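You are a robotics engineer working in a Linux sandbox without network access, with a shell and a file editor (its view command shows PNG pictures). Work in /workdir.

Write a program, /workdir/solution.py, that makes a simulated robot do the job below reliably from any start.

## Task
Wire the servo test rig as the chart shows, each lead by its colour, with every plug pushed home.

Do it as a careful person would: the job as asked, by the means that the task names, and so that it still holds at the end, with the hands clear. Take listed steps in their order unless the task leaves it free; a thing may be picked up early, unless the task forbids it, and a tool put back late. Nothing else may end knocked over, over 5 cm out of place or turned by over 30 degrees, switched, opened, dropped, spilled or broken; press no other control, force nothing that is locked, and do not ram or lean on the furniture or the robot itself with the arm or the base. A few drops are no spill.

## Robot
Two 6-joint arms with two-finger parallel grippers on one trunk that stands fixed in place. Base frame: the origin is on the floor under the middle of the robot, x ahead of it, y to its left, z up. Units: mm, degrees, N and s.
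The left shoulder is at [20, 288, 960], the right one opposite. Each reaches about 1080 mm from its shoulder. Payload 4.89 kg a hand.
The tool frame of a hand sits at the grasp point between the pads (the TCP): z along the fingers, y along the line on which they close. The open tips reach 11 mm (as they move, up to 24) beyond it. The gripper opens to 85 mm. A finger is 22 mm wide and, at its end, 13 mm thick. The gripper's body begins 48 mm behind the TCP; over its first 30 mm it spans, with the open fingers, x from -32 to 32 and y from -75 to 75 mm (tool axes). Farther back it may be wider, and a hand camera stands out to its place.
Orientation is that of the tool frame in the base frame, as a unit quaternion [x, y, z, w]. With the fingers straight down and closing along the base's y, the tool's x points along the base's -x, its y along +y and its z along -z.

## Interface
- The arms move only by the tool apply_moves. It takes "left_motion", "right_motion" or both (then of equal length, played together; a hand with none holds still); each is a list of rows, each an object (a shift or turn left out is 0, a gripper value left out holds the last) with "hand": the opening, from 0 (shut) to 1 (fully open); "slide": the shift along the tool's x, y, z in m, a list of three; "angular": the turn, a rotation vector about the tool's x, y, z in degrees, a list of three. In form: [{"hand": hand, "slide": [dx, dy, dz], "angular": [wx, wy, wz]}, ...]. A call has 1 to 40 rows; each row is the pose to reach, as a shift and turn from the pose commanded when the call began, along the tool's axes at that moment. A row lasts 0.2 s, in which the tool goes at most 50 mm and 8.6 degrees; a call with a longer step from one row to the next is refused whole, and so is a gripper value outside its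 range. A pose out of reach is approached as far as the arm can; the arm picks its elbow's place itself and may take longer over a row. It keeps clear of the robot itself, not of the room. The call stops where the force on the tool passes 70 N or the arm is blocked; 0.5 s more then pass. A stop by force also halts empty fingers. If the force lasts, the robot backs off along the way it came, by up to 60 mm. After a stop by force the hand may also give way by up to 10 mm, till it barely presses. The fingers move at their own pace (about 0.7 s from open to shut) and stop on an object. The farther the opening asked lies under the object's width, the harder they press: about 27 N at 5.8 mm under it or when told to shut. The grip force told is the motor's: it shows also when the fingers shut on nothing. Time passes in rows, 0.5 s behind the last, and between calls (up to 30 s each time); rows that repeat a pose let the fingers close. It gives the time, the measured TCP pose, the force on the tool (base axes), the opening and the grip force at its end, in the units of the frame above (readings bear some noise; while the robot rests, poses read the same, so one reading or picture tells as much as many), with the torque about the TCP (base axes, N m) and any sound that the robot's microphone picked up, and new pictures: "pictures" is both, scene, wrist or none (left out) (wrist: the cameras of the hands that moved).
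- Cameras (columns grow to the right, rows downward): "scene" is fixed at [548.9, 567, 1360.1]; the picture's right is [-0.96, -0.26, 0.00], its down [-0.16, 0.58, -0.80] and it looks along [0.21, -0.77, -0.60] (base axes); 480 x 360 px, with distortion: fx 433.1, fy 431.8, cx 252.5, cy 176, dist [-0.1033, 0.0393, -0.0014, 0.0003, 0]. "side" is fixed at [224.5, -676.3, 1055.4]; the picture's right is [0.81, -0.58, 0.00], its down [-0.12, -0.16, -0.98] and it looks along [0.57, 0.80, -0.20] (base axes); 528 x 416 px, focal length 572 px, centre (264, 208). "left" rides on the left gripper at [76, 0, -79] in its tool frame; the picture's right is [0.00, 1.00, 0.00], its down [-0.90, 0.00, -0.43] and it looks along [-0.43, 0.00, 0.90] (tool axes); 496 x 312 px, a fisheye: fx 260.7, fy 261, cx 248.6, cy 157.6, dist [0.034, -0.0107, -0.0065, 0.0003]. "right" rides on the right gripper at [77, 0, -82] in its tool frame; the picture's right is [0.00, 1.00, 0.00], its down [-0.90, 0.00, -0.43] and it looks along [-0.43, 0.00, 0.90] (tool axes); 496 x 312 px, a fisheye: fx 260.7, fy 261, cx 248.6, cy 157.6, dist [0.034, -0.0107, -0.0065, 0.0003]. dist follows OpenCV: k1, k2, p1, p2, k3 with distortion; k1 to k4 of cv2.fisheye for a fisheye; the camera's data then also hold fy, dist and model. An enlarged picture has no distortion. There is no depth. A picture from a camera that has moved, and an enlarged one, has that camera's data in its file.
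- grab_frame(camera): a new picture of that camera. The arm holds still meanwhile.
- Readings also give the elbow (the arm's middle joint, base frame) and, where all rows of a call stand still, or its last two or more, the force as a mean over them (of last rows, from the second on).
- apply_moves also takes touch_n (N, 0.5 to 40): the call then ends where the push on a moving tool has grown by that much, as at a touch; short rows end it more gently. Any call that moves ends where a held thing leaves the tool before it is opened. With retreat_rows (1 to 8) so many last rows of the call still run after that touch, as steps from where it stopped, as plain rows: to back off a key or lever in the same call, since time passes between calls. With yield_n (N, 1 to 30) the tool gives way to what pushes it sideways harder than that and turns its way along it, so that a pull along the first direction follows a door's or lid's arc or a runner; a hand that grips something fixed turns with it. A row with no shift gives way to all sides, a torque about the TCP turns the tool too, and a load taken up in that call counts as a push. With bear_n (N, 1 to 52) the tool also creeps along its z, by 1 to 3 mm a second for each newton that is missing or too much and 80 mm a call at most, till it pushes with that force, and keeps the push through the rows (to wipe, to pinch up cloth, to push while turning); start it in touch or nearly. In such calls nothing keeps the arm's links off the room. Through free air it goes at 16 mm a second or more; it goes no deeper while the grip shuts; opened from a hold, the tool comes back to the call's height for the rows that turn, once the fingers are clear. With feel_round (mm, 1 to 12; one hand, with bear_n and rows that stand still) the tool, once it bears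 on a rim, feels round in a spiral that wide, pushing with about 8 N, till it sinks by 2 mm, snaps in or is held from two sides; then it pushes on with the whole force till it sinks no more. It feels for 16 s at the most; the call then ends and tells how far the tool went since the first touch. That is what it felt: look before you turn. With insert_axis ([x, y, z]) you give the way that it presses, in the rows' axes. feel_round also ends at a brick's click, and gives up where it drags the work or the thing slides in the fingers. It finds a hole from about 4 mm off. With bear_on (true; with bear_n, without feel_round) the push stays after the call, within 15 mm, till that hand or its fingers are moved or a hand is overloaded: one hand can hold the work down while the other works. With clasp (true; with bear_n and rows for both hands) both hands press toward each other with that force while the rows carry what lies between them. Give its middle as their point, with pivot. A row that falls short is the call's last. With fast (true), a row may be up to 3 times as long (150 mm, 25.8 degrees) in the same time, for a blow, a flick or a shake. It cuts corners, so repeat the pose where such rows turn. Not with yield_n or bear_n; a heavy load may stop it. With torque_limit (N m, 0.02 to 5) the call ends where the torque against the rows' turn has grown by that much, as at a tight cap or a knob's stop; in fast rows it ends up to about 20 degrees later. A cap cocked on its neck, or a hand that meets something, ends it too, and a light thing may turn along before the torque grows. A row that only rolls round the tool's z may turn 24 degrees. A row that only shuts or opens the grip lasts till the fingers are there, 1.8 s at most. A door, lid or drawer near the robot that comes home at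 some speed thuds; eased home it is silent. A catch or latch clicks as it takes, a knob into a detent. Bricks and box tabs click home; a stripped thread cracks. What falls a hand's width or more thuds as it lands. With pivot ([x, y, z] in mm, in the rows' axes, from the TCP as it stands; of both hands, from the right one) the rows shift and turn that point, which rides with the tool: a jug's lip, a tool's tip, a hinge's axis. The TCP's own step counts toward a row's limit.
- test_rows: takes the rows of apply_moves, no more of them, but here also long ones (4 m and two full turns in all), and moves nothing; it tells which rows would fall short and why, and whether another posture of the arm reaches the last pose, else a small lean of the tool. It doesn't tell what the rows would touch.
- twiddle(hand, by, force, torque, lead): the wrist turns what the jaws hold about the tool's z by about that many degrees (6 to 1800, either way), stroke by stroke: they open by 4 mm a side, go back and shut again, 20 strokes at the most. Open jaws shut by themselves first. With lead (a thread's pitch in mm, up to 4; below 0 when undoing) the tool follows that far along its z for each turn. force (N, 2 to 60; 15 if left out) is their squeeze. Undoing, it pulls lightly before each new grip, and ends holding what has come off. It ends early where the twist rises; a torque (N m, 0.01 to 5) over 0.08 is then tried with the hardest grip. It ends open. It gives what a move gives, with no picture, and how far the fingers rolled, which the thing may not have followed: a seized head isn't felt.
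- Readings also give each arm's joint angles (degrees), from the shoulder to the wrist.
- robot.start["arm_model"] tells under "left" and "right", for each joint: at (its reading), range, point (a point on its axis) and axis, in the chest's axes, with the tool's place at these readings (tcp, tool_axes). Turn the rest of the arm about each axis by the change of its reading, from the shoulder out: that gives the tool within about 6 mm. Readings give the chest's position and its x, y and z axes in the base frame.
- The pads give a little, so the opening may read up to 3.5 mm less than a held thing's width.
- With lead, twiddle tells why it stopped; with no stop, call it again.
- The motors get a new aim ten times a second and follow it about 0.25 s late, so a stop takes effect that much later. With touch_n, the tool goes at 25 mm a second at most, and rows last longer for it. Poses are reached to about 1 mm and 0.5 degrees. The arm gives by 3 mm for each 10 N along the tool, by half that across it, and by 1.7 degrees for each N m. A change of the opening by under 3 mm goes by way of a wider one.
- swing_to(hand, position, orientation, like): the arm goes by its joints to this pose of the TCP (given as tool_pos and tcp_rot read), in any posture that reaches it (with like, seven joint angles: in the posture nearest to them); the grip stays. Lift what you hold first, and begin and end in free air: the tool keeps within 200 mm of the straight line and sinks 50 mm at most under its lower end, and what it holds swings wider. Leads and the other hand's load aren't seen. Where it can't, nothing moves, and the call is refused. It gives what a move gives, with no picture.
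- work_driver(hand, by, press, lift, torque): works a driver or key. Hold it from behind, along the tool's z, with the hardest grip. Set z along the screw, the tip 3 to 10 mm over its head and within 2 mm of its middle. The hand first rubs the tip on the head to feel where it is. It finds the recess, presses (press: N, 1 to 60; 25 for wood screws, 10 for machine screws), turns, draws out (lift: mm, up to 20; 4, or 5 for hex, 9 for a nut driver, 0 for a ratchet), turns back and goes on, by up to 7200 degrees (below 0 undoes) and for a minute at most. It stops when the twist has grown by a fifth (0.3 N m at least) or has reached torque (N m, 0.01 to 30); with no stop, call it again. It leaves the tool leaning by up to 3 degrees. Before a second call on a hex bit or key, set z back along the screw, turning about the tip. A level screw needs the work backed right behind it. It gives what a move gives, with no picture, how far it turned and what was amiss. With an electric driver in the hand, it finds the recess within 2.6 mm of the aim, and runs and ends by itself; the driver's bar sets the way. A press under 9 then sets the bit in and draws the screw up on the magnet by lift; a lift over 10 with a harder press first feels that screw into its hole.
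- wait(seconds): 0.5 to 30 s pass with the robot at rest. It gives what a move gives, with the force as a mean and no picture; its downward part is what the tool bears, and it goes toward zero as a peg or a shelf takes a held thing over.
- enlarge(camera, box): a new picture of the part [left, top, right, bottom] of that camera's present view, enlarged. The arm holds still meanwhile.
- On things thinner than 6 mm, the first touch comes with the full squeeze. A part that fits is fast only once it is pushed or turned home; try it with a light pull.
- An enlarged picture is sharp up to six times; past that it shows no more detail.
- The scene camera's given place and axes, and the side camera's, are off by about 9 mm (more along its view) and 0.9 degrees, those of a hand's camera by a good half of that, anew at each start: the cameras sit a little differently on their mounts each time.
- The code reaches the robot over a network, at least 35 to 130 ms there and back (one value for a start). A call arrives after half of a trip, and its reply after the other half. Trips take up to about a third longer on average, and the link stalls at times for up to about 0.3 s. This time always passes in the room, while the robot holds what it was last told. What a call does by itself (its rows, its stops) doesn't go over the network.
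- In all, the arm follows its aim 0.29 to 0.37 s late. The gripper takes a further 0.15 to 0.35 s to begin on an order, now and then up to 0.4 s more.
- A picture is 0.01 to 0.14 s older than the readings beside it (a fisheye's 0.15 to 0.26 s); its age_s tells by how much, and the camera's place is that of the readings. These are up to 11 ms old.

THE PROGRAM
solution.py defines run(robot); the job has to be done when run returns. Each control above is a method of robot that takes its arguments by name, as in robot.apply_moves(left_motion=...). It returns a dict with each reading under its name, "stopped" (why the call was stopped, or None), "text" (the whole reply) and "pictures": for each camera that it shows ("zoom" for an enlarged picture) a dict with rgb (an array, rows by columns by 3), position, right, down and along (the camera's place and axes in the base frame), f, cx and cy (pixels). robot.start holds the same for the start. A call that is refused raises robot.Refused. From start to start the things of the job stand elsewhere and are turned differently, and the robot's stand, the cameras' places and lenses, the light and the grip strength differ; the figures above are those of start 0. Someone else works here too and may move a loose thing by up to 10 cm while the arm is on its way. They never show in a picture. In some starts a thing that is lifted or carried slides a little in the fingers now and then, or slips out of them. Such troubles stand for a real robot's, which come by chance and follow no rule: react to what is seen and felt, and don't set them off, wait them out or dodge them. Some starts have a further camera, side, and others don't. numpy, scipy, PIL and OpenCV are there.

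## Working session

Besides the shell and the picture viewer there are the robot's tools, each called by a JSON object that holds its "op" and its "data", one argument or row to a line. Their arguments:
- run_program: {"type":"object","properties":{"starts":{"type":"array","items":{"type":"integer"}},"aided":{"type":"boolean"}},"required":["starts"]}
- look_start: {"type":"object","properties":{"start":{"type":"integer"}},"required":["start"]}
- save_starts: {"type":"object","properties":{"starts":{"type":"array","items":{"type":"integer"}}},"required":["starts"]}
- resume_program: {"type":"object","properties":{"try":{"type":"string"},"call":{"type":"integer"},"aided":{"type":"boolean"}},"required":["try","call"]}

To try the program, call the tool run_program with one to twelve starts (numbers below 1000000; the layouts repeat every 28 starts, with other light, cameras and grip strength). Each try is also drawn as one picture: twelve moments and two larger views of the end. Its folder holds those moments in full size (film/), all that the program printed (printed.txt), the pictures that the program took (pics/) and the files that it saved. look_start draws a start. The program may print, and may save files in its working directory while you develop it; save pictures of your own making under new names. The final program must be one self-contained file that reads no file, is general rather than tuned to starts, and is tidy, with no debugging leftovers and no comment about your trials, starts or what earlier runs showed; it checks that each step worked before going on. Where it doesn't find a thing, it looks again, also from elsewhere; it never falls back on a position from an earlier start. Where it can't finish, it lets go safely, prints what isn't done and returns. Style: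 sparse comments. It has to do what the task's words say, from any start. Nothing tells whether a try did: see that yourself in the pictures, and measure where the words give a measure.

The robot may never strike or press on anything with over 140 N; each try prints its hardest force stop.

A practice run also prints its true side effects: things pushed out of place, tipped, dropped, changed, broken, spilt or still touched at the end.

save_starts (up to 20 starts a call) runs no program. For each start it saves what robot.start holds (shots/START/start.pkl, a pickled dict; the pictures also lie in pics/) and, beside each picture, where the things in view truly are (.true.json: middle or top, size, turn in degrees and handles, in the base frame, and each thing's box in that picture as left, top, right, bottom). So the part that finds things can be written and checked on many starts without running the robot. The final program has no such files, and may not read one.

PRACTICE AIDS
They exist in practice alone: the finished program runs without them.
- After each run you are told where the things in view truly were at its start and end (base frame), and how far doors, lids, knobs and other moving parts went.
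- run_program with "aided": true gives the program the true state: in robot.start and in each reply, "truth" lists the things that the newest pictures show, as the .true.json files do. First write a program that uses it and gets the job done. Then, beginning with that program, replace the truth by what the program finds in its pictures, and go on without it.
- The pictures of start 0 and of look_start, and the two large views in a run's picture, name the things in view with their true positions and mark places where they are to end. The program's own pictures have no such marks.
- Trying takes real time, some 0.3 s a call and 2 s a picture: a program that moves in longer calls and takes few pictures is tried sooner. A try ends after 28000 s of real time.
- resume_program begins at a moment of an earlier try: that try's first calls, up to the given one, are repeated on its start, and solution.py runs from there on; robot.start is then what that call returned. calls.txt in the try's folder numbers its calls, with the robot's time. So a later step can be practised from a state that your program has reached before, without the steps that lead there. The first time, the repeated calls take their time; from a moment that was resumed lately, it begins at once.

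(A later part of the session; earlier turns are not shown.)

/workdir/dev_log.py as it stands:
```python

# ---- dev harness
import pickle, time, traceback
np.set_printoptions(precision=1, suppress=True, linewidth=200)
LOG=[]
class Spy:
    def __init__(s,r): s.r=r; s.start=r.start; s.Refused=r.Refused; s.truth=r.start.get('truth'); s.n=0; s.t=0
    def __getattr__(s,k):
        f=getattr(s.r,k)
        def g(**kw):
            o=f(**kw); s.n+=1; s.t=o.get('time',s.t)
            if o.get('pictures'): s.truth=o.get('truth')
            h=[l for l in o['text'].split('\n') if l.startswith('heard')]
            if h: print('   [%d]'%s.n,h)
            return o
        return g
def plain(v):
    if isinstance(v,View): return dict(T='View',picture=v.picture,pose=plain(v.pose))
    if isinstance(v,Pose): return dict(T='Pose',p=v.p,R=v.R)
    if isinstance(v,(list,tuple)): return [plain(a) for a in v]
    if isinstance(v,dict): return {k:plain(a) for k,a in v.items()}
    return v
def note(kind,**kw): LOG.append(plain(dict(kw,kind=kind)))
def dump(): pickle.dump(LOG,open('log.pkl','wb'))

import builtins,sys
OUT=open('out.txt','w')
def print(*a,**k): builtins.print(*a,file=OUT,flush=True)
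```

```bash
cd /workdir && for r in runs/022_*; do echo "== $r $(tail -1 $r/out.txt)"; grep -E "Setback: [^d]|DROP|haul|pop|Error|Stopped|Not done|tow False|plan_tow|drag.*stopped|       w1[45]|       w[0-4] " $r/out.txt | sed -E 's/  +/ /g' | cut -c1-130; done
```

```text
== runs/022_start58 END [499 t=912] [0, 1, 2, 3, 5, 6, 7, 8]
 DROP tcp[-279. 126. 102.] [-291. 112. -85.]|121 t22
 DROP tcp[-286. -117. 103.] [-291. -110. -83.]|-127 t25
Setback: no white plug is where one was seen.
 plan_haul [-249.7 83.5 -24. ] -34 end [-219.6 142.2 0. ] -105
 w2 tcp[-250. 84. -6.] [-291. 110. -86.]|119 t21
 w2 tcp[-250. 84. -1.] [-289. 109. -83.]|114 t20
 w2 tcp[-219. 141. 75.] [-209. 186. -7.]|60 t18
 w2 tcp[-219. 141. -3.] [-201. 225. -24.]|83 t90
 w14 tcp[-219. 141. -3.] [-200. 225. -23.]|86 t86
 w14 tcp[-218. 142. 61.] [-199. 224. -24.]|89 t90
 plan_haul [-248.3 -79.3 -24. ] 39 end [-220.3 -173.2 0. ] 80
 drag [434 t=786] [-248.6 -79.1 -5.6] F[ 0.5 0.2 -0.3] w15.5 stopped in row 11 (right hand): the force on the tool changed by as m
 w2 tcp[-249. -79. -6.] [-290. -108. -84.]|-126 t23
 w2 tcp[-249. -79. -1.] [-289. -107. -81.]|-123 t22
 drag [439 t=799] [-220.4 -167.1 73.6] F[ 2.2 0.6 -0.8] w1.6 stopped in row 40 (right hand): the force on the tool changed by as m
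 w2 tcp[-220. -167. 74.] [-233. -213. -7.]|-83 t22
 w2 tcp[-221. -167. -5.] [-246. -246. -24.]|-113 t90
 w14 tcp[-221. -167. -4.] [-241. -241. -24.]|-114 t90
 w14 tcp[-221. -166. 61.] [-233. -235. -24.]|-111 t90
== runs/022_start59 END [656 t=1070] [0, 1, 2, 3, 5, 6, 7, 8]
 DROP tcp[-285. -190. 103.] [-292. -189. -91.]|-125 t20
 DROP tcp[-279. -70. 104.] [-291. -78. -84.]|127 t24
 plan_haul [-247.3 -109.1 -24. ] -37 end [-202.5 -2. 0. ] -105
 w14 tcp[-249. -106. 41.] [-291. -78. -84.]|127 t24
 w14 tcp[-247. -110. 39.] [-291. -78. -84.]|127 t24
 w14 tcp[-246. -110. 11.] [-291. -78. -84.]|127 t24
 w14 tcp[-248. -109. 12.] [-291. -78. -84.]|127 t24
 w14 tcp[-247. -110. 13.] [-291. -78. -84.]|127 t24
 w14 tcp[-248. -110. -6.] [-291. -78. -84.]|127 t24
 w2 tcp[-248. -110. -6.] [-290. -82. -87.]|126 t22
 w2 tcp[-248. -110. -1.] [-289. -82. -82.]|124 t22
 w2 tcp[-202. -1. 74.] [-193. 48. -7.]|55 t21
 w2 tcp[-203. -3. -4.] [-189. 82. -24.]|86 t90
 w14 tcp[-203. -2. -4.] [-187. 81. -24.]|89 t89
 w14 tcp[-203. -3. 61.] [-185. 79. -24.]|92 t90
 plan_haul [-250.6 -165.2 -24. ] 33 end [-185.2 -14.9 0. ] -105
 drag [494 t=815] [-250.3 -164.3 -5.6] F[-0.6 0.6 -0.3] w14.9 stopped in row 11 (right hand): the force on the tool changed by as 
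 w2 tcp[-250. -164. -6.] [-293. -188. -91.]|-122 t21
 w2 tcp[-250. -165. -1.] [-289. -190. -88.]|-114 t19
 w2 tcp[-186. -14. 75.] [-183. 41. -8.]|-165 t32
 w2 tcp[-186. -13. -3.] [-168. 73. -22.]|-98 t97
 w14 tcp[-186. -13. -3.] [-168. 73. -24.]|-96 t90
 w14 tcp[-186. -15. 61.] [-168. 73. -24.]|-96 t90
 plan_tow pinch [-171.7 43.6 -24. ] 84 end [-206.6 41.3 -24. ] 31
 w14 tcp[-207. 41. -4.] [-187. 63. -23.]|-131 t90
 w14 tcp[-206. 42. 62.] [-197. 50. -24.]|-109 t90
== runs/022_start61 END [524 t=935] [0, 1, 2, 3, 5, 6, 7, 8]
 DROP tcp[-290. -71. 103.] [-292. -80. -90.]|123 t21
 DROP tcp[-277. 72. 101.] [-292. 74. -91.]|-125 t20
 plan_haul [-252. 99.2 -24. ] 35 end [-220. 7.3 0. ] 80
 w3 tcp[-253. 99. -6.] [-294. 71. -89.]|-130 t22
 w3 tcp[-253. 99. -1.] [-293. 72. -85.]|-126 t21
 drag [349 t=636] [-219.5 7.1 73.8] F[ 2.8 0.9 -1.1] w2.9 stopped in row 39 (left hand): the force on the tool changed by as muc 
 w3 tcp[-219. 7. 74.] [-231. -42. -10.]|-84 t23
 w3 tcp[-220. 7. -4.] [-238. -75. -24.]|-108 t90
 w14 tcp[-220. 7. -4.] [-236. -73. -24.]|-111 t90
 w14 tcp[-220. 8. 62.] [-227. -65. -24.]|-109 t90
 plan_haul [-251.9 -103.3 -24. ] -32 end [-202.5 -2.2 0. ] -105
 w14 tcp[-251. -104. 41.] [-292. -80. -90.]|123 t21
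 w14 tcp[-252. -104. 14.] [-292. -80. -90.]|123 t21
 w14 tcp[-252. -103. 12.] [-292. -80. -90.]|123 t21
 drag [451 t=804] [-251.8 -102.8 -5.8] F[-0.3 0.7 1.5] w14.5 stopped in row 10 (right hand): the force on the tool changed by as m
 w14 tcp[-252. -103. -6.] [-292. -80. -90.]|123 t21
 w2 tcp[-252. -103. -6.] [-292. -82. -91.]|123 t20
 w2 tcp[-252. -103. -1.] [-291. -82. -87.]|121 t20
 w2 tcp[-202. -2. 75.] [-202. 48. -8.]|58 t28
 w2 tcp[-202. -2. -4.] [-195. 79. -24.]|92 t92
 w14 tcp[-202. -2. -4.] [-193. 78. -24.]|94 t90
 w14 tcp[-203. -2. 61.] [-193. 78. -24.]|94 t90
== runs/022_start62 END [778 t=1322] [0, 1, 2, 3, 5, 6, 7, 8]
 DROP tcp[-277. -93. 104.] [-292. -96. -86.]|-126 t23
 DROP tcp[-277. -212. 105.] [-292. -191. -90.]|-122 t21
 plan_haul [-248.8 -69.1 -24. ] 36 end [-185.8 -191.5 0. ] 105
 w2 tcp[-247. -67. -6.] [-292. -97. -86.]|-123 t24
 w2 tcp[-248. -68. -2.] [-289. -96. -85.]|-117 t20
 w2 tcp[-185. -191. 75.] [-227. -189. 4.]|-31 t56
 w2 tcp[-186. -191. -2.] [-237. -170. -17.]|-38 t105
 w14 tcp[-186. -192. -2.] [-236. -172. -20.]|-37 t104
 w14 tcp[-185. -192. 62.] [-227. -168. -21.]|2 t102
 plan_tow pinch [-191.9 -166.4 -24. ] -176 end [-195.2 -201.2 -24. ] 120
 w2 tcp[-191. -165. -5.] [-227. -168. -21.]|3 t102
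 w2 tcp[-192. -165. -0.] [-228. -167. -16.]|5 t101
 w2 tcp[-195. -201. -0.] [-212. -170. -17.]|-57 t99
 w2 tcp[-196. -201. -4.] [-213. -170. -19.]|-58 t101
 w14 tcp[-196. -201. -4.] [-219. -175. -23.]|-43 t96
 w14 tcp[-195. -203. 60.] [-211. -179. -25.]|10 t90
 plan_tow pinch [-179.5 -172.3 -24. ] -170 end [-179.4 -207.3 -24. ] 127
 drag [448 t=772] [-179.9 -172.7 -6.3] F[-0.2 -0.3 0.1] w14.7 stopped in row 10 (right hand): the force on the tool changed by as 
 w14 tcp[-179. -207. -4.] [-202. -190. -24.]|-35 t92
 w14 tcp[-179. -207. 62.] [-195. -190. -25.]|17 t90
 plan_tow pinch [-164.5 -181. -24. ] -163 end [-160. -161.5 -24. ] -134
 w14 tcp[-159. -163. -4.] [-179. -184. -25.]|38 t90
 w14 tcp[-159. -162. 61.] [-178. -182. -25.]|31 t90
 plan_haul [-250.6 -167.3 -24. ] 34 end [-220.1 -32.8 0. ] -80
 w2 tcp[-249. -167. -5.] [-294. -191. -95.]|-134 t19
 w2 tcp[-250. -167. -1.] [-291. -192. -93.]|-129 t17
 drag [597 t=1015] [-218.4 -40.2 74.7] F[ 1.2 -0.7 0. ] w2.1 stopped in row 38 (right hand): the force on the tool changed by as m
 w2 tcp[-218. -40. 75.] [-258. -4. -14.]|175 t31
 w2 tcp[-219. -40. -4.] [-287. 16. -33.]|-178 t82
 w14 tcp[-219. -40. -4.] [-281. 22. -42.]|173 t67
 w14 tcp[-219. -40. 62.] [-269. -7. -21.]|-161 t31
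 plan_haul [-252.5 -43.2 -24. ] -2 end [-238.9 -240.3 0. ] 105
 w14 tcp[-251. -45. 40.] [-294. -32. -71.]|-179 t33
 w14 tcp[-253. -44. 11.] [-294. -32. -71.]|-179 t33
 w14 tcp[-253. -42. 12.] [-294. -32. -71.]|-179 t33
 w14 tcp[-253. -42. 13.] [-294. -32. -71.]|-179 t33
 w14 tcp[-253. -41. -5.] [-294. -32. -71.]|-179 t33
 w2 tcp[-253. -41. -5.] [-295. -36. -71.]|-175 t33
 w2 tcp[-252. -42. -0.] [-292. -38. -68.]|-172 t31
 w2 tcp[-240. -241. 75.] [-233. -280. 7.]|-63 t31
 w2 tcp[-240. -240. -4.] [-229. -276. -16.]|-79 t57
 w14 tcp[-239. -240. -4.] [-226. -276. -16.]|-82 t59
 w14 tcp[-239. -240. 60.] [-221. -275. -21.]|-86 t77
Setback: the blue plug is not held by its flanks.
== runs/022_start67 END [615 t=1039] [0, 1, 2, 3, 5, 6, 7, 8]
 DROP tcp[-286. -182. 104.] [-293. -177. -92.]|-126 t19
 DROP tcp[-283. 98. 105.] [-293. 93. -79.]|137 t25
Setback: no white plug is where one was seen.
 plan_haul [-246.5 57.5 -24. ] -41 end [-219.5 142.3 0. ] -105
 w3 tcp[-245. 57. -5.] [-292. 93. -80.]|133 t24
 w3 tcp[-245. 58. -2.] [-288. 91. -80.]|126 t21
 w3 tcp[-219. 142. 75.] [-209. 189. -7.]|59 t17
 w3 tcp[-220. 143. -4.] [-199. 231. -24.]|81 t90
 w14 tcp[-220. 143. -4.] [-198. 231. -21.]|85 t82
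 w14 tcp[-220. 143. 62.] [-200. 208. -13.]|66 t48
 plan_haul [-250.8 -153.8 -24. ] 32 end [-220.1 -33. 0. ] -80
 w2 tcp[-251. -153. -5.] [-293. -178. -93.]|-124 t19
 w2 tcp[-251. -152. -1.] [-290. -176. -90.]|-118 t18
 drag [468 t=789] [-220.2 -38.5 74.1] F[ 1.7 -1.5 -0.7] w2.2 stopped in row 36 (right hand): the force on the tool changed by as m
 w2 tcp[-220. -38. 74.] [-255. 0. -10.]|-166 t33
 w2 tcp[-221. -39. -4.] [-264. 35. -19.]|31 t99
 w14 tcp[-221. -39. -3.] [-264. 38. -22.]|-89 t87
 w14 tcp[-220. -39. 62.] [-287. -3. -58.]|159 t41
 plan_haul [-232.2 -22.8 -24. ] 0 end [-232.6 -237.8 0. ] 105
 w2 tcp[-233. -23. -5.] [-290. -18. -61.]|168 t37
 w2 tcp[-233. -23. -0.] [-284. -20. -62.]|171 t30
 w2 tcp[-232. -237. 73.] [-221. -282. 7.]|-89 t24
 w2 tcp[-233. -238. -2.] [-214. -309. -23.]|-78 t82
 w15 tcp[-233. -238. -2.] [-213. -309. -22.]|-80 t80
 w15 tcp[-233. -238. 63.] [-237. -278. -11.]|-91 t29
== runs/022_start75 END [762 t=1307] [0, 1, 2, 3, 5, 6, 7, 8]
 DROP tcp[-291. -187. 102.] [-293. -178. -93.]|-125 t20
 tow False
 DROP tcp[-284. -74. 102.] [-291. -84. -88.]|125 t21
 plan_haul [-250.3 -108.7 -24. ] -32 end [-220. 5.2 0. ] -80
 w3 tcp[-250. -108. -5.] [-292. -85. -88.]|125 t22
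 w3 tcp[-250. -108. -1.] [-290. -86. -85.]|124 t20
 drag [344 t=618] [-218.3 -0.4 73.4] F[ 2.2 -1.5 -1. ] w2.6 stopped in row 35 (right hand): the force on the tool changed by as mu
 w3 tcp[-218. -0. 73.] [-237. 47. -8.]|81 t28
 w3 tcp[-218. -1. -3.] [-249. 77. -23.]|118 t92
 w14 tcp[-218. -1. -3.] [-234. 67. -24.]|112 t90
 w14 tcp[-219. -1. 62.] [-234. 67. -24.]|112 t90
 plan_haul [-251. -156. -24.] 30 end [-237.7 -207. 0. ] 105
 drag [486 t=855] [-250.7 -156. -5.7] F[-0.2 0.6 0.7] w15.4 stopped in row 10 (right hand): the force on the tool changed by as mu
 w2 tcp[-251. -156. -6.] [-293. -178. -93.]|-121 t20
 w2 tcp[-251. -156. -1.] [-289. -179. -89.]|-114 t18
 drag [491 t=866] [-234.4 -201. 73.3] F[ 1.2 0.2 -0.8] w2.8 stopped in row 38 (right hand): the force on the tool changed by as mu
 w3 tcp[-234. -201. 73.] [-260. -237. -12.]|-89 t32
 w3 tcp[-235. -201. -3.] [-287. -261. -36.]|-138 t76
 w14 tcp[-235. -201. -3.] [-283. -263. -47.]|-148 t58
 w14 tcp[-235. -202. 62.] [-283. -263. -47.]|-148 t58
Setback: the blue plug is not clearly seen.
Setback: the blue plug is not clearly seen.
 plan_tow pinch [-243.9 -227.1 -24. ] -134 end [-195.5 -176.6 -24. ] -137
 w2 tcp[-244. -227. -5.] [-284. -263. -47.]|-149 t58
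 w2 tcp[-244. -227. -0.] [-280. -262. -48.]|-153 t49
 w2 tcp[-196. -177. -2.] [-243. -212. -23.]|-146 t86
 w2 tcp[-196. -177. -4.] [-243. -212. -24.]|-147 t89
 w14 tcp[-196. -177. -4.] [-241. -213. -24.]|-148 t88
 w14 tcp[-196. -177. 62.] [-241. -214. -24.]|-140 t90
```

```bash
cd /workdir && ls && wc -l src/*.py && cat mk.sh && cat dev_hooks.py && cat rep.sh
```

```text
ba0.pkl
ba0.py
base.py
cam.py
dev_hooks.py
dev_log.py
e1.py
e10.py
e2.py
e3.py
e4.py
e5.py
e6.py
e7.py
e8.py
e9.py
h1.py
ld.py
m.py
mk.sh
mont.py
pics
rep.sh
runs
s1.py
s2.py
s3.py
shots
solution.py
src
src_018
start0
t1.py
t2.py
v
  274 src/10_core.py
  160 src/20_rig.py
   40 src/30_chart.py
  185 src/40_plugs.py
  165 src/50_tangle.py
  448 src/60_job.py
   14 src/70_run.py
 1286 total
cd /workdir; cat src/*.py dev_log.py dev_hooks.py > solution.py; python3 -c "import ast;ast.parse(open('solution.py').read())"; python3 -m pyflakes solution.py 2>/dev/null | head

# ---- dev hooks (log only; the truth never reaches the program)
def true_plugs(truth):
    out=[]
    for t in truth or []:
        if t['name'].endswith('rig plug'):
            c=t['name'].split()[0]
            R=turn(Z,t['yaw']+90)@turn(Y,t['tilt']-90)
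            out.append(dict(colour=c,pose=Pose(np.array(t['centre'])+R[:,0]*((12-NOSES[SHAPES[c]])/2-0.85),R),t=t))
    return out
def terr(robot,c,P):
    ts=[q for q in true_plugs(robot.truth) if q['colour']==c]
    if not ts: return ''
    q=min(ts,key=lambda q:np.linalg.norm(q['pose'].p-P.p)); d=P.inverse()@q['pose']
    return 'true%s yaw%+.0f tilt%d'%(d.p,wrap(q['pose'].yaw-P.yaw),q['t']['tilt'])
CTX=['']
WATCH=True
def hook(cls,name,after=None,before=None):
    f=getattr(cls,name)
    def g(s,*a,**k):
        CTX.append(name)
        if before: before(s,*a,**k)
        try: r=f(s,*a,**k)
        finally: CTX.pop()
        if after: after(s,r,*a,**k)
        return r
    setattr(cls,name,g)
def T(r): return '[%d t=%.0f]'%(r.n,r.t)
def a_look(h,v,*a,**k): note(CTX[-1],view=v,truth=h.robot.truth,tool=h.pose,side=h.side,n=h.robot.n,width=h.width,rig=JOB[0].rig.pose if JOB[0].rig else None)
JOB=[None]
_look=Hand.look
def look2(h,*a,**k):
    v=_look(h,*a,**k); a_look(h,v); return v
Hand.look=look2
def pd(p): return '%s(%d,%d|%d s%.2f%s%s%s)'%(p.colour[0],*(p.pose.p-JOB[0].rig.pose.p)[:2],p.pose.yaw,p.score,' HEM'+''.join(c[0] for c in p.hemmed_by) if p.hemmed_by else '',' cr' if p.crowded else '',' nose' if p.nose_caught else '')
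def a_move(h,r,*path,**k):
    if r['stopped'] or k.get('touch_n',0)>=15 or k.get('opening')==0 or 'feel_round' in k:
        print('     %s %s %s F%s w%.1f %s %s'%(CTX[-1],T(h.robot),h.pose.p-JOB[0].rig.pose.p if JOB[0].rig else '',h.force,h.width,str(r['stopped'])[:70] if r['stopped'] else '','FEEL' if 'feel_round' in k else ''))
_move=Hand.move
def move2(h,*path,**k):
    r=_move(h,*path,**k); a_move(h,r,*path,**k)
    if WATCH and 'drag' in CTX and (h.width<14.6 or CTX[-1]=='let_go'): tell(h,DRAG[0],'w%.0f'%h.width)
    return r
Hand.move=move2
hook(Job,'prepare',before=lambda s:JOB.__setitem__(0,s),after=lambda s,r:print('RIG',s.rig.pose.p,round(s.rig.pose.yaw,2),s.left.mount_error,s.right.mount_error,s.colours,T(s.robot)))
hook(Job,'survey',after=lambda s,r,*a:print('survey',T(s.robot),' '.join(pd(p) for p in r)))
def a_exam(s,r,h,*a):
    print('  examine',T(s.robot),h.side,pd(r),'->',SOCKETS[r.socket][0],terr(s.robot,r.colour,r.pose)); LOG[-1].update(plain(dict(colour=r.colour,pose=r.pose,clutter=r.clutter,origin=r.plan.points[0,0])))
hook(Job,'examine',after=a_exam)
hook(Job,'tow',after=lambda s,r,*a:print('   tow',r))
_pt=plan_tow
def plan_tow(plug,rig):
    r=_pt(plug,rig)
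    if r: print('   plan_tow pinch',r[0].p-rig.pose.p,round(r[0].yaw),'end',r[1].p-rig.pose.p,round(r[1].yaw))
    LOG[-1].update(plain(dict(tow=r,line=trace(plug.plan,plug.colour,plug.pose,130)))); return r
_ph=plan_haul
def plan_haul(plan,colour,seat,side,rig):
    r=_ph(plan,colour,seat,side,rig)
    print('   plan_haul',*((r[0].p-rig.pose.p,round(r[0].yaw),'end',r[1].p-rig.pose.p,round(r[1].yaw)) if r else ()))
    LOG[-1].update(plain(dict(tow=r,line=trace(plan,colour,seat,280)))); return r
_pa=plan_aside
def plan_aside(plug,coming,rig):
    r=_pa(plug,coming,rig); print('   plan_aside',r); return r
hook(Job,'set_aside')
DRAG=[None]
hook(Job,'drag',before=lambda s,h,c,*a:DRAG.__setitem__(0,c))
hook(Job,'haul')
def tell(h,c,label):
    h.robot.grab_frame(camera='scene'); rig=JOB[0].rig.pose.p
    print('       %-8s tcp%s'%(label,np.round(h.pose.p-rig)),' '.join('%s|%d t%d'%(np.round(q['pose'].p-rig),q['pose'].yaw,q['t']['tilt']) for q in true_plugs(h.robot.truth) if q['colour']==c and (q['pose'].p[0]<rig[0]-16 or q['pose'].p[2]<rig[2]-8)))
def a_pick(s,r,h,p): print('   pick held',r.p,terr(s.robot,p.colour,h.pose@r))
hook(Job,'pick',after=a_pick)
hook(Job,'locate',after=lambda s,r,h,p:(LOG[-1].update(kind='pick'),r.R[2,2]<0.99999 and print('   RAISED',r.p[2]-s.rig.bench,r.R[2])))
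def a_slip(s,r,h,c,held): print('   slip',r if r is None else round(r,1),terr(s.robot,c,h.pose@held)); LOG[-1].update(plain(dict(colour=c,held=held)))
hook(Job,'slip',after=a_slip)
def a_gap(s,r,h,k): print('   gap',SOCKETS[k][0],r if r is None else round(r,2),terr(s.robot,s.colours[k],s.rig.socket(k)@shift(-FRONT))); LOG[-1].update(dict(colour=s.colours[k],socket=k))
hook(Job,'gap',after=a_gap)
for n in ('carry','push_home','check','let_go'): hook(Job,n)
DROP=0
HANG=[2]
RNG=[None]; PLAN=[None]; DROPPED=set()
def b_carry(s,h,p,held):
    if RNG[0] is None: RNG[0]=np.random.default_rng(int(s.rig.pose.p.sum()*1000))
    second=s.mate(p.socket) in s.home
    PLAN[0]=[int(RNG[0].integers(1,3)),p.colour] if p.socket not in DROPPED and RNG[0].random()<DROP*(1.4 if second else .6) else None
    if HANG[0] and second and p.socket not in DROPPED and RNG[0].random()<.6:
        HANG[0]-=1; DROPPED.add(p.socket); side=np.sign(s.mate(p.socket)-p.socket); m=s.rig.seat(s.mate(p.socket))
        goal=m@shift(-RNG[0].uniform(265,285),side*RNG[0].uniform(40,80),10)@swivel(side*110)@held.inverse()
        up=h.pose.shifted(35*Z); _go(h,up,step=10); _move(h,Pose(up.p*.5+goal.p*.5+(0,side*30,0),(m@swivel(side*70)@held.inverse()).R),goal,step=10,touch_n=5)
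        _move(h,opening=30,rest=3); _move(h,h.pose.shifted(70*Z),rest=3); tell(h,p.colour,'DROP'); raise Trouble('dev hang')
    DROPPED.add(p.socket)
hook(Job,'carry',before=b_carry)
_go=Hand.go
def go2(h,*path,**k):
    if CTX[-1]=='carry' and PLAN[0]:
        PLAN[0][0]-=1
        if PLAN[0][0]==0:
            c=PLAN[0][1]; PLAN[0]=None
            if len(path)==2 and RNG[0].random()<.5 and 'touch_n' in k: path=[Pose((h.pose.p+path[0].p)/2,path[0].R)]
            _go(h,*path,**k); _move(h,opening=24,rest=2); _move(h,opening=0,rest=2); tell(h,c,'DROP')
            raise Trouble('dev drop')
    return _go(h,*path,**k)
Hand.go=go2
_rc=read_chart
def read_chart(*a):
    CTX.append('chart'); r=_rc(*a); CTX.pop(); return r
_run=run
def run(robot):
    robot=Spy(robot)
    try: _run(robot)
    except Exception: traceback.print_exc(file=OUT);OUT.flush();builtins.print('EXC')
    print('END',T(robot),sorted(JOB[0].home)); builtins.print('home',len(JOB[0].home),'setbacks',sum(JOB[0].tries.values())-8,'drops',open('out.txt').read().count('DROP'),'asides',sum(JOB[0].shifts.values()),'t',round(robot.t))
    dump()
cd /workdir; for r in runs/$1_*; do echo "== $r $(tail -1 $r/out.txt) tows $(grep -c 'tow True' $r/out.txt)"; grep -E "Setback: [^d]|DROP|haul|aside |pop|FEEL|RAISED|check|heard: [^s]|Error|Stopped|Not done|tow False" $r/out.txt | cut -c1-150; awk '/ slip /{ if ($2=="None" || $2>2.2) print }' $r/out.txt; done
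```

```bash
cd /workdir && cat src/10_core.py src/20_rig.py src/30_chart.py
```

```text
"""Wires the servo test rig as its chart shows. Lengths in mm, angles in degrees."""
from collections import Counter
from functools import cache, cached_property
from itertools import product

import cv2
import numpy as np
from numpy.lib.stride_tricks import sliding_window_view
from scipy.interpolate import CubicHermiteSpline
from scipy.ndimage import gaussian_filter1d
from scipy.optimize import least_squares
from scipy.spatial.transform import Rotation

X, Y, Z = AXES = np.eye(3)

# The rig's sockets from left to right: name, offset from the hub's middle, shape,
# and the face's brightness between the hole (0) and its rim (1).
SOCKETS = [
    ("JOYSTICK OUT", 192, "flat", 0.55), ("SUPPLY OUT", 123, "round", 0.9),
    ("PAD", 58, "flat", 0.1), ("POWER", 20, "round", 0.1),
    ("CH 1", -20, "square", 0.1), ("CH 2", -58, "square", 0.1),
    ("ELBOW IN", -111, "square", 0.05), ("ELBOW OUT", -149, "square", 0.05),
    ("WRIST IN", -201, "square", 0.05), ("WRIST OUT", -239, "square", 0.05),
]
HOLES = {"flat": (13.0, 5.5), "round": (6.5, 6.5), "square": (13.2, 9.2)}
SOCKET_HEIGHT = 30.0
HUB_WIDTH = 158.0
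BOARD_LIP = 5.0
BENCH_DEPTH, BENCH_LEFT, BENCH_RIGHT = 267.0, 245.0, -325.0

SHAPES = {"white": "flat", "red": "round", "yellow": "square", "blue": "square"}
NOSES = {"flat": 9.0, "round": 10.0, "square": 13.0}
BODY = np.array([23.0, 16.0, 12.0])
FRONT = BODY[0] / 2
TAIL = 22.0
CABLE_LENGTH = 290.0
STRIDE = 4.0
ROUNDING = 1.0
EDGE_BIAS = 0.13

FULL_OPENING = 85.0
FINGER_REACH = 24.0
FINGER_WIDTH = 22.0
LEAN = 12.0

MOST_ROUNDS = 45
# Ways to look over the bench: each hand's half in so many rows and columns, from this offset.
SURVEYS = [(1, (-15, 15, 210)), (1, (-60, 15, 240)), (2, (0, 0, 150)), (2, (-30, 30, 150)), (3, (-10, -20, 130))]


class Trouble(Exception):
    pass


def turn(axis, degrees):
    return Rotation.from_rotvec(np.asarray(axis) * degrees, degrees=True).as_matrix()


def rotvec(matrix):
    return Rotation.from_matrix(matrix).as_rotvec(degrees=True)


def heading(direction):
    return np.degrees(np.arctan2(direction[1], direction[0]))


def wrap(degrees):
    return (degrees + 180) % 360 - 180


def unit(v):
    return v / (np.linalg.norm(v, axis=-1, keepdims=True) + 1e-9)


def stance(yaw=0.0, lean=LEAN, roll=0.0):
    """Tool axes with the fingers down, leaning towards the heading `yaw`."""
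    return turn(Z, yaw) @ turn(X, roll) @ turn(Y, 180 - lean)


class Pose:
    def __init__(self, p, R):
        self.p, self.R = np.asarray(p, float), np.asarray(R, float)

    def __call__(self, points):
        return np.asarray(points) @ self.R.T + self.p

    def __matmul__(self, other):
        return Pose(self(other.p), self.R @ other.R)

    def inverse(self):
        return Pose(-self.R.T @ self.p, self.R.T)

    def shifted(self, by):
        return Pose(self.p + by, self.R)

    def nudged(self, six):
        return self @ Pose(six[:3], turn(six[3:6], 1))

    @property
    def yaw(self):
        return heading(self.R[:, 0])


def shift(x=0.0, y=0.0, z=0.0):
    return Pose([x, y, z], np.eye(3))


def swivel(degrees):
    return Pose(np.zeros(3), turn(Z, degrees))


def camera_pose(picture):
    axes = np.column_stack([picture["right"], picture["down"], picture["along"]])
    return Pose(picture["position"], Rotation.from_matrix(axes).as_matrix())


def tints(rgb):
    """How much each pixel has of each lead's colour; a lead stands out by about 1."""
    logs = np.log(np.float32(rgb) + 6)
    warm, cool = logs[..., 0] - logs[..., 1], logs[..., 2] - logs[..., 1]
    grey = (abs(warm) < 0.2) & (abs(cool) < 0.15)
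    if grey.any():
        warm, cool = warm - np.median(warm[grey]), cool - np.median(cool[grey])
    glare = np.clip((np.float32(rgb[..., :2].min(axis=-1)) - 225) / 25, 0, 1)
    return {"white": logs.min(axis=-1) / 0.35, "red": np.tanh(warm / 1.3) / 0.75,
            "yellow": np.tanh(-cool / 1.3) * (1.25 + 0.6 * glare), "blue": cool / 0.6}


class View:
    """A hand camera's picture with the camera's pose."""

    def __init__(self, picture, pose):
        self.picture, self.pose = picture, pose
        self.rgb = picture["rgb"]

    def project(self, points):
        c = self.picture
        q = (np.asarray(points) - self.pose.p) @ self.pose.R
        if c.get("model") == "fisheye":
            r = np.hypot(q[..., 0], q[..., 1]) + 1e-9
            t = np.arctan2(r, q[..., 2])
            scale = t * np.polyval([*c["dist"][::-1], 1.0], t * t) / r
        else:
            scale = 1 / np.maximum(q[..., 2], 1e-3)
        return q[..., :2] * scale[..., None] * (c["f"], c.get("fy", c["f"])) + (c["cx"], c["cy"])

    def ray(self, pixel):
        c = self.picture
        q = (np.asarray(pixel, float) - (c["cx"], c["cy"])) / (c["f"], c.get("fy", c["f"]))
        if c.get("model") == "fisheye":
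            r = t = np.linalg.norm(q) + 1e-9
            for _ in range(5):
                t = r / np.polyval([*c["dist"][::-1], 1.0], t * t)
            q = q / r * np.tan(t)
        return unit(self.pose.R @ np.append(q, 1.0))

    def inside(self, pixels, margin=0):
        h, w = self.rgb.shape[:2]
        return np.all((pixels >= margin) & (pixels <= np.array([w, h]) - 1 - margin), axis=-1)

    @cached_property
    def tints(self):
        return tints(cv2.GaussianBlur(self.rgb, (0, 0), 0.3 + self.picture["f"] / 1500))

    def sample(self, points, colour=None):
        """The picture, or its tint of one colour, at a grid of points in space."""
        uv = self.project(points).astype(np.float32)
        image = np.float32(self.tints[colour] if colour else self.rgb)
        return cv2.remap(image, uv[..., 0], uv[..., 1], cv2.INTER_LINEAR, borderMode=cv2.BORDER_REPLICATE)


def grid(centre, across, down, half_width, half_height, per_mm):
    u = np.arange(-round(half_width * per_mm), round(half_width * per_mm) + 1) / per_mm
    v = np.arange(-round(half_height * per_mm), round(half_height * per_mm) + 1) / per_mm
    return centre + u[None, :, None] * across + v[:, None, None] * down


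class Hand:
    def __init__(self, robot, side):
        self.robot, self.side = robot, side
        self.sign = 1 if side == "left" else -1
        self.read(robot.start)
        self.lens = robot.start["pictures"][side]
        self.stated_mounts = [self.pose.inverse() @ camera_pose(self.lens)]
        self.mount_error = np.zeros(6)

    def read(self, reply):
        rotation = Rotation.from_quat(reply[self.side + "_tcp_rot"]).as_matrix()
        self.pose = Pose(reply[self.side + "_tool_pos"], rotation)
        self.force = np.array(reply[self.side + "_wrist_force"])
        self.width = reply[self.side + "_gripper_width"]
        return reply

    @property
    def mount(self):
        """The camera's pose in the tool frame."""
        p = np.mean([m.p for m in self.stated_mounts], axis=0)
        R = Rotation.from_matrix([m.R for m in self.stated_mounts]).mean().as_matrix()
        return Pose(p, R).nudged(self.mount_error)

    def rows(self, path, step):
        rows, back, last = [], self.pose.inverse(), Pose(np.zeros(3), np.eye(3))
        for target in path:
            goal = back @ target
            spin = rotvec(last.R.T @ goal.R)
            n = int(max(np.linalg.norm(goal.p - last.p) / step, np.linalg.norm(spin) / 7)) + 1
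            for k in range(1, n + 1):
                rows.append({"slide": list((last.p + (goal.p - last.p) * k / n) / 1000),
                             "angular": list(rotvec(last.R @ turn(spin, k / n)))})
            last = goal
        return rows

    def move(self, *path, step=40.0, opening=None, rest=0, **options):
        """Goes through the poses of `path`; no pose means standing still."""
        while True:
            rows = self.rows(path or [self.pose], step)
            rows += rows[-1:] * rest
            if len(rows) <= 40 or step >= 45:
                break
            step = min(step * 1.25, 45)
        if opening is not None:
            rows = [dict(row, hand=opening / FULL_OPENING) for row in rows]
        return self.read(self.robot.apply_moves(**{self.side + "_motion": rows}, **options))

    def go(self, *path, **options):
        """A move through free air."""
        reply = self.move(*path, **options)
        if not reply["stopped"] and np.linalg.norm(self.pose.p - path[-1].p) > 4:
            reply = self.move(path[-1], **options)
        if reply["stopped"] or np.linalg.norm(self.pose.p - path[-1].p) > 6:
            raise Trouble(f"the {self.side} hand did not arrive ({reply['stopped']})")

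    def reaches(self, *path):
        rows = [self.rows([pose], 4000)[-1] for pose in path]
        return not any("fall short" in key for key in self.robot.test_rows(**{self.side + "_motion": rows}))

    def rise(self, height):
        """The pose straight above the present one, at `height` or higher."""
        return self.pose.shifted(Z * max(0, height - self.pose.p[2]))

    def settle(self, target, within=0.5):
        for _ in range(3):
            if (np.linalg.norm(self.pose.p - target.p) < within
                    and np.linalg.norm(rotvec(self.pose.R.T @ target.R)) < 0.6):
                break
            self.go(target, touch_n=12)

    def park(self):
        home = Pose([480, 380 * self.sign, 1020], stance())
        if np.linalg.norm(self.pose.p - home.p) > 20:
            self.go(self.rise(920), home)

    def aimed(self, target, distance, axes):
        """The tool pose that has `target` in the middle of the picture."""
        camera = Pose(np.zeros(3), axes) @ self.mount
        return Pose(target - distance * camera.R[:, 2] - camera.p, axes)

    def snapshot(self):
        picture = self.robot.grab_frame(camera=self.side)["pictures"][self.side]
        return View(picture, camera_pose(picture).nudged(self.mount_error))

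    def look(self, points, margin=0.0):
        """An enlarged picture of the place round `points`."""
        points = np.atleast_2d(points)
        points = (points[:, None] + margin * np.vstack([np.eye(3), -np.eye(3)])).reshape(-1, 3)
        uv = View(self.lens, self.pose @ self.mount).project(points)
        size = np.array(self.lens["rgb"].shape[1::-1])
        low = np.clip(uv.min(axis=0), 0, size - 41)
        high = np.clip(uv.max(axis=0), low + 40, size - 1)
        reply = self.robot.enlarge(camera=self.side, box=[int(v) for v in (*low, *high)])
        picture = reply["pictures"]["zoom"]
        self.stated_mounts.append(self.pose.inverse() @ camera_pose(picture))
        return View(picture, camera_pose(picture).nudged(self.mount_error))


# ---------------------------------------------------------------- the rig

def teal(rgb):
    hsv = cv2.cvtColor(cv2.GaussianBlur(rgb, (0, 0), 1), cv2.COLOR_RGB2HSV)
    mask = cv2.inRange(hsv, (85, 85, 35), (99, 255, 248))
    return cv2.morphologyEx(mask, cv2.MORPH_CLOSE, np.ones((5, 5), np.uint8))


def teal_rays(view):
    """Rays to the middles of a picture's large teal patches."""
    _, _, stats, middles = cv2.connectedComponentsWithStats(teal(view.rgb))
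    return [(view.pose.p, view.ray(middle)) for middle in middles[1:][stats[1:, cv2.CC_STAT_AREA] > 700]]


def nearest_point(rays):
    across = [np.eye(3) - np.outer(d, d) for _, d in rays]
    return np.linalg.solve(sum(across), sum(a @ p for a, (p, _) in zip(across, rays)))


def socket_match(image, index, per_mm):
    _, _, shape, face = SOCKETS[index]
    w, h = HOLES[shape]
    x, y, _ = np.moveaxis(grid(np.zeros(3), X, Y, w / 2 + 2.5, h / 2 + 2.5, per_mm), -1, 0)
    edge = np.hypot(x, y) - w / 2 if shape == "round" else np.maximum(abs(x) - w / 2, abs(y) - h / 2)
    template = np.clip(edge * per_mm + 0.5, 0, 1) - (1 - face) * np.clip((edge - 0.8) * per_mm + 0.5, 0, 1)
    template = cv2.GaussianBlur(template.astype(np.float32), (0, 0), 1.2)
    grey = image[..., 0] if 2 <= index <= 5 else image.mean(axis=2)
    top, left = template.shape[0] // 2, template.shape[1] // 2
    score = cv2.matchTemplate(np.ascontiguousarray(grey) + 1, template, cv2.TM_CCOEFF_NORMED)
    return np.pad(np.nan_to_num(score), ((top, top), (left, left)))


def peak(score):
    """Highest value of a map and its place, to a part of a pixel."""
    v, u = np.unravel_index(np.argmax(score[1:-1, 1:-1]), np.subtract(score.shape, 2))
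    patch = score[v:v + 3, u:u + 3]
    fine = [np.clip((a - c) / (2 * (a + c - 2 * b) - 1e-9), -1, 1) for a, b, c in (patch[1], patch[:, 1])]
    return patch[1, 1], np.array([u + 1, v + 1]) + fine


class Rig:
    """The rig's frame: origin amid the hub's sockets, x into the faces, y to the left."""

    def __init__(self, pose):
        self.pose = pose
        self.sightings = []

    @property
    def bench(self):
        return self.pose.p[2] - SOCKET_HEIGHT

    def socket(self, index):
        return Pose(self.pose([0, SOCKETS[index][1], 0]), self.pose.R)

    def seat(self, index):
        """The pose of a plug that is home."""
        return self.socket(index) @ shift(-FRONT)

    def clear_of(self, points):
        """Whether points lie in front of the rig's board."""
        return self.pose.inverse()(points)[..., 0].max() < -BOARD_LIP - 2

    def on_bench(self, point, margin):
        x, y, _ = self.pose.inverse()(point)
        return x > -BENCH_DEPTH + margin and BENCH_RIGHT + margin < y < BENCH_LEFT - margin

    def easy(self, plug, margin=0):
        """Whether a plug lies so that the hand can take it and turn it to a socket."""
        yaw, x = abs(wrap(plug.yaw - self.pose.yaw)), self.pose.inverse()(plug.p)[0]
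        most = np.interp(x, [-130, -65, -55], [150, 100, 55])
        return yaw < most - margin and self.clear_of(patch(plug, -15, 8 + margin, 26))

    def row_shift(self, view, reach):
        """The shift that best lays the row of sockets on the picture."""
        per_mm, best = 3, (-1, np.zeros(3))
        ahead, left, _ = self.pose.R.T
        shown = [i for i in range(len(SOCKETS)) if view.inside(view.project(self.socket(i).p), -60)]
        sight = unit(np.mean([self.socket(i).p for i in shown or [3]], axis=0) - view.pose.p)
        for depth in np.arange(-reach, reach + 1, 6):
            total = 0
            for i in shown:
                points = grid(self.socket(i).p + depth * sight, -left, -Z, reach + 12, reach + 10, per_mm)
                score = socket_match(view.sample(points), i, per_mm)
                total = total + np.maximum(cv2.dilate(score, np.ones((3, 3))), 0) ** 3
            if shown and total.max() > best[0]:
                v, u = np.unravel_index(np.argmax(total), total.shape)
                best = total.max(), points[v, u] - self.socket(shown[-1]).p
        return best[1]

    def sight(self, hand, view, reach):
        """Notes where the picture shows sockets; returns how many it shows."""
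        shift, per_mm, found = self.row_shift(view, reach), 8, []
        for i in range(len(SOCKETS)):
            points = grid(self.socket(i).p + shift, -self.pose.R[:, 1], -Z, 12, 10, per_mm)
            if not view.inside(view.project(points[20:-20, 20:-20]), 1).all():
                continue
            score, (u, v) = peak(socket_match(view.sample(points), i, per_mm))
            if score > 0.65:
                place = points[0, 0] - (u * self.pose.R[:, 1] + v * Z) / per_mm
                found.append((hand, view.picture, i, view.project(place)))
        if len(found) >= 2:
            self.sightings += found
        return len(found)

    def adjust(self, hands):
        """Fits the rig's pose and the cameras' mounts to all sightings; returns the misfits."""
        stated = [camera_pose(picture) for _, picture, _, _ in self.sightings]

        def unpack(x):
            return Pose(x[:3], turn(Z, x[3])), dict(zip(hands, x[4:].reshape(-1, 6)))

        def misfit(x):
            pose, errors = unpack(x)
            pixels = [(View(picture, camera.nudged(errors[hand])).project(pose([0, SOCKETS[i][1], 0])) - uv)
                      * 1000 / picture["f"]
                      for (hand, picture, i, uv), camera in zip(self.sightings, stated)]
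            mounts = x[4:] / np.tile([5, 5, 10, 0.5, 0.5, 0.5], len(hands))
            return np.concatenate([np.ravel(pixels), mounts, [x[3] / 5]])

        start = np.concatenate([self.pose.p, [self.pose.yaw], *[hand.mount_error for hand in hands]])
        fit = least_squares(misfit, start, loss="soft_l1", f_scale=1.5)
        self.pose, errors = unpack(fit.x)
        for hand in hands:
            hand.mount_error = errors[hand]
        return np.linalg.norm(fit.fun[:2 * len(stated)].reshape(-1, 2), axis=1)


def find_rig(hands):
    for ahead, aside, lean in ((640, 170, 15), (560, 280, 25), (600, 120, 0), (660, 230, 30)):
        for hand in hands:
            hand.go(Pose([ahead, aside * hand.sign, 1040], stance(0, lean)), opening=FULL_OPENING, rest=1)
        hubs = []
        for rays in product(*[teal_rays(hand.snapshot()) for hand in hands]):
            point = nearest_point(rays)
            if all(np.linalg.norm(np.cross(point - p, d)) < 20 and (point - p) @ d > 0 for p, d in rays):
                hubs.append(point)
        if hubs:
            # The chart shows a teal hub too, but higher up.
            return Rig(Pose(min(hubs, key=lambda hub: hub[2]) - (25, 0, 12), np.eye(3)))
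    raise Trouble("the rig was not found")


def calibrate(rig, hand, hands):
    """Looks at the sockets from many sides, which places both the rig and the camera."""
    middle = 60 if hand.side == "left" else -110
    looks = [(-middle / 2, 290, 0, 25, 0), (0, 220, -30, 30, 0), (70, 220, 30, 15, 0), (60, 215, 0, 48, 0),
             (0, 215, 0, 28, 22), (50, 215, 0, 28, -22), (0, 175, 0, 25, 0)]
    good = 0
    for aside, distance, yaw, lean, roll in looks:
        target = rig.pose([0, middle + (aside if not good else aside * hand.sign), 0])
        pose = hand.aimed(target, distance, stance(rig.pose.yaw + yaw * hand.sign, lean, roll * hand.sign))
        hand.go(pose.shifted(Z * max(0, rig.bench + 95 - pose.p[2])), opening=FULL_OPENING, rest=2)
        view = hand.look([target + side * 0.36 * distance * rig.pose.R[:, 1] for side in (-1, 1)], 15)
        if rig.sight(hand, view, 12 if good else 42) >= 2:
            good += 1
            misfits = rig.adjust(hands)
    if good < 4 or np.median(misfits) > 3:
        raise Trouble(f"the {hand.side} camera could not place the sockets")



# ---------------------------------------------------------------- the chart

def chart_wiring(view, rig):
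    """The sockets that the chart's line of each colour joins; None if the picture is unclear."""
    left, down = rig.pose.R[:, 1], rig.pose.R @ turn(Y, -60) @ -X
    points = grid(rig.pose([185, -15, 103]), -left, down, 260, 110, 2)
    sheet = view.sample(points)
    count, labels, stats, _ = cv2.connectedComponentsWithStats(teal(np.uint8(sheet)))
    if count < 2:
        return None
    hub = np.argwhere(labels == 1 + np.argmax(stats[1:, cv2.CC_STAT_AREA]))[:, ::-1]
    corners = cv2.boxPoints(cv2.minAreaRect(np.float32(hub)))
    start, end = sorted(sorted(corners, key=lambda corner: corner[1])[2:], key=lambda corner: corner[0])
    across = (end - start) / HUB_WIDTH
    below = np.array([-across[1], across[0]])
    wiring, colours = {}, tints(sheet)
    for index, (_, offset, _, _) in enumerate(SOCKETS):
        # The drawing is to scale: look at the paper just below each socket.
        x, y = np.meshgrid(np.arange(-12, 12, 0.5) - offset, np.arange(5, 16, 0.5))
        uv = np.float32((start + end) / 2 + x[..., None] * across + y[..., None] * below)
        strips = {colour: np.median(cv2.remap(np.float32(tint), uv, None, cv2.INTER_LINEAR), axis=0)
                  for colour, tint in colours.items()}
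        dark = np.ptp(strips.pop("white")) > 0.6
        colour = max(strips, key=lambda name: strips[name].max())
        if strips[colour].max() > 0.45 or dark:
            wiring.setdefault(colour if strips[colour].max() > 0.45 else "white", []).append(index)
    fitting = all([SOCKETS[i][2] for i in wiring.get(colour, [])] == [shape] * 2 for colour, shape in SHAPES.items())
    return wiring if fitting else None


def read_chart(rig, hand):
    for distance, yaw, lean in ((430, 0, 42), (470, 0, 35), (400, -8, 48), (500, 8, 45)):
        pose = hand.aimed(rig.pose([185, -15, 125]), distance, stance(rig.pose.yaw + yaw, lean))
        hand.go(hand.pose.shifted(Z * 40 - X * 40), pose, opening=FULL_OPENING, rest=2)
        wiring = chart_wiring(hand.look(rig.pose(grid(np.array([185, -15, 103]), Y, Z, 220, 80, 0.05)).reshape(-1, 3)), rig)
        if wiring:
            return wiring
    raise Trouble("the chart could not be read")
```

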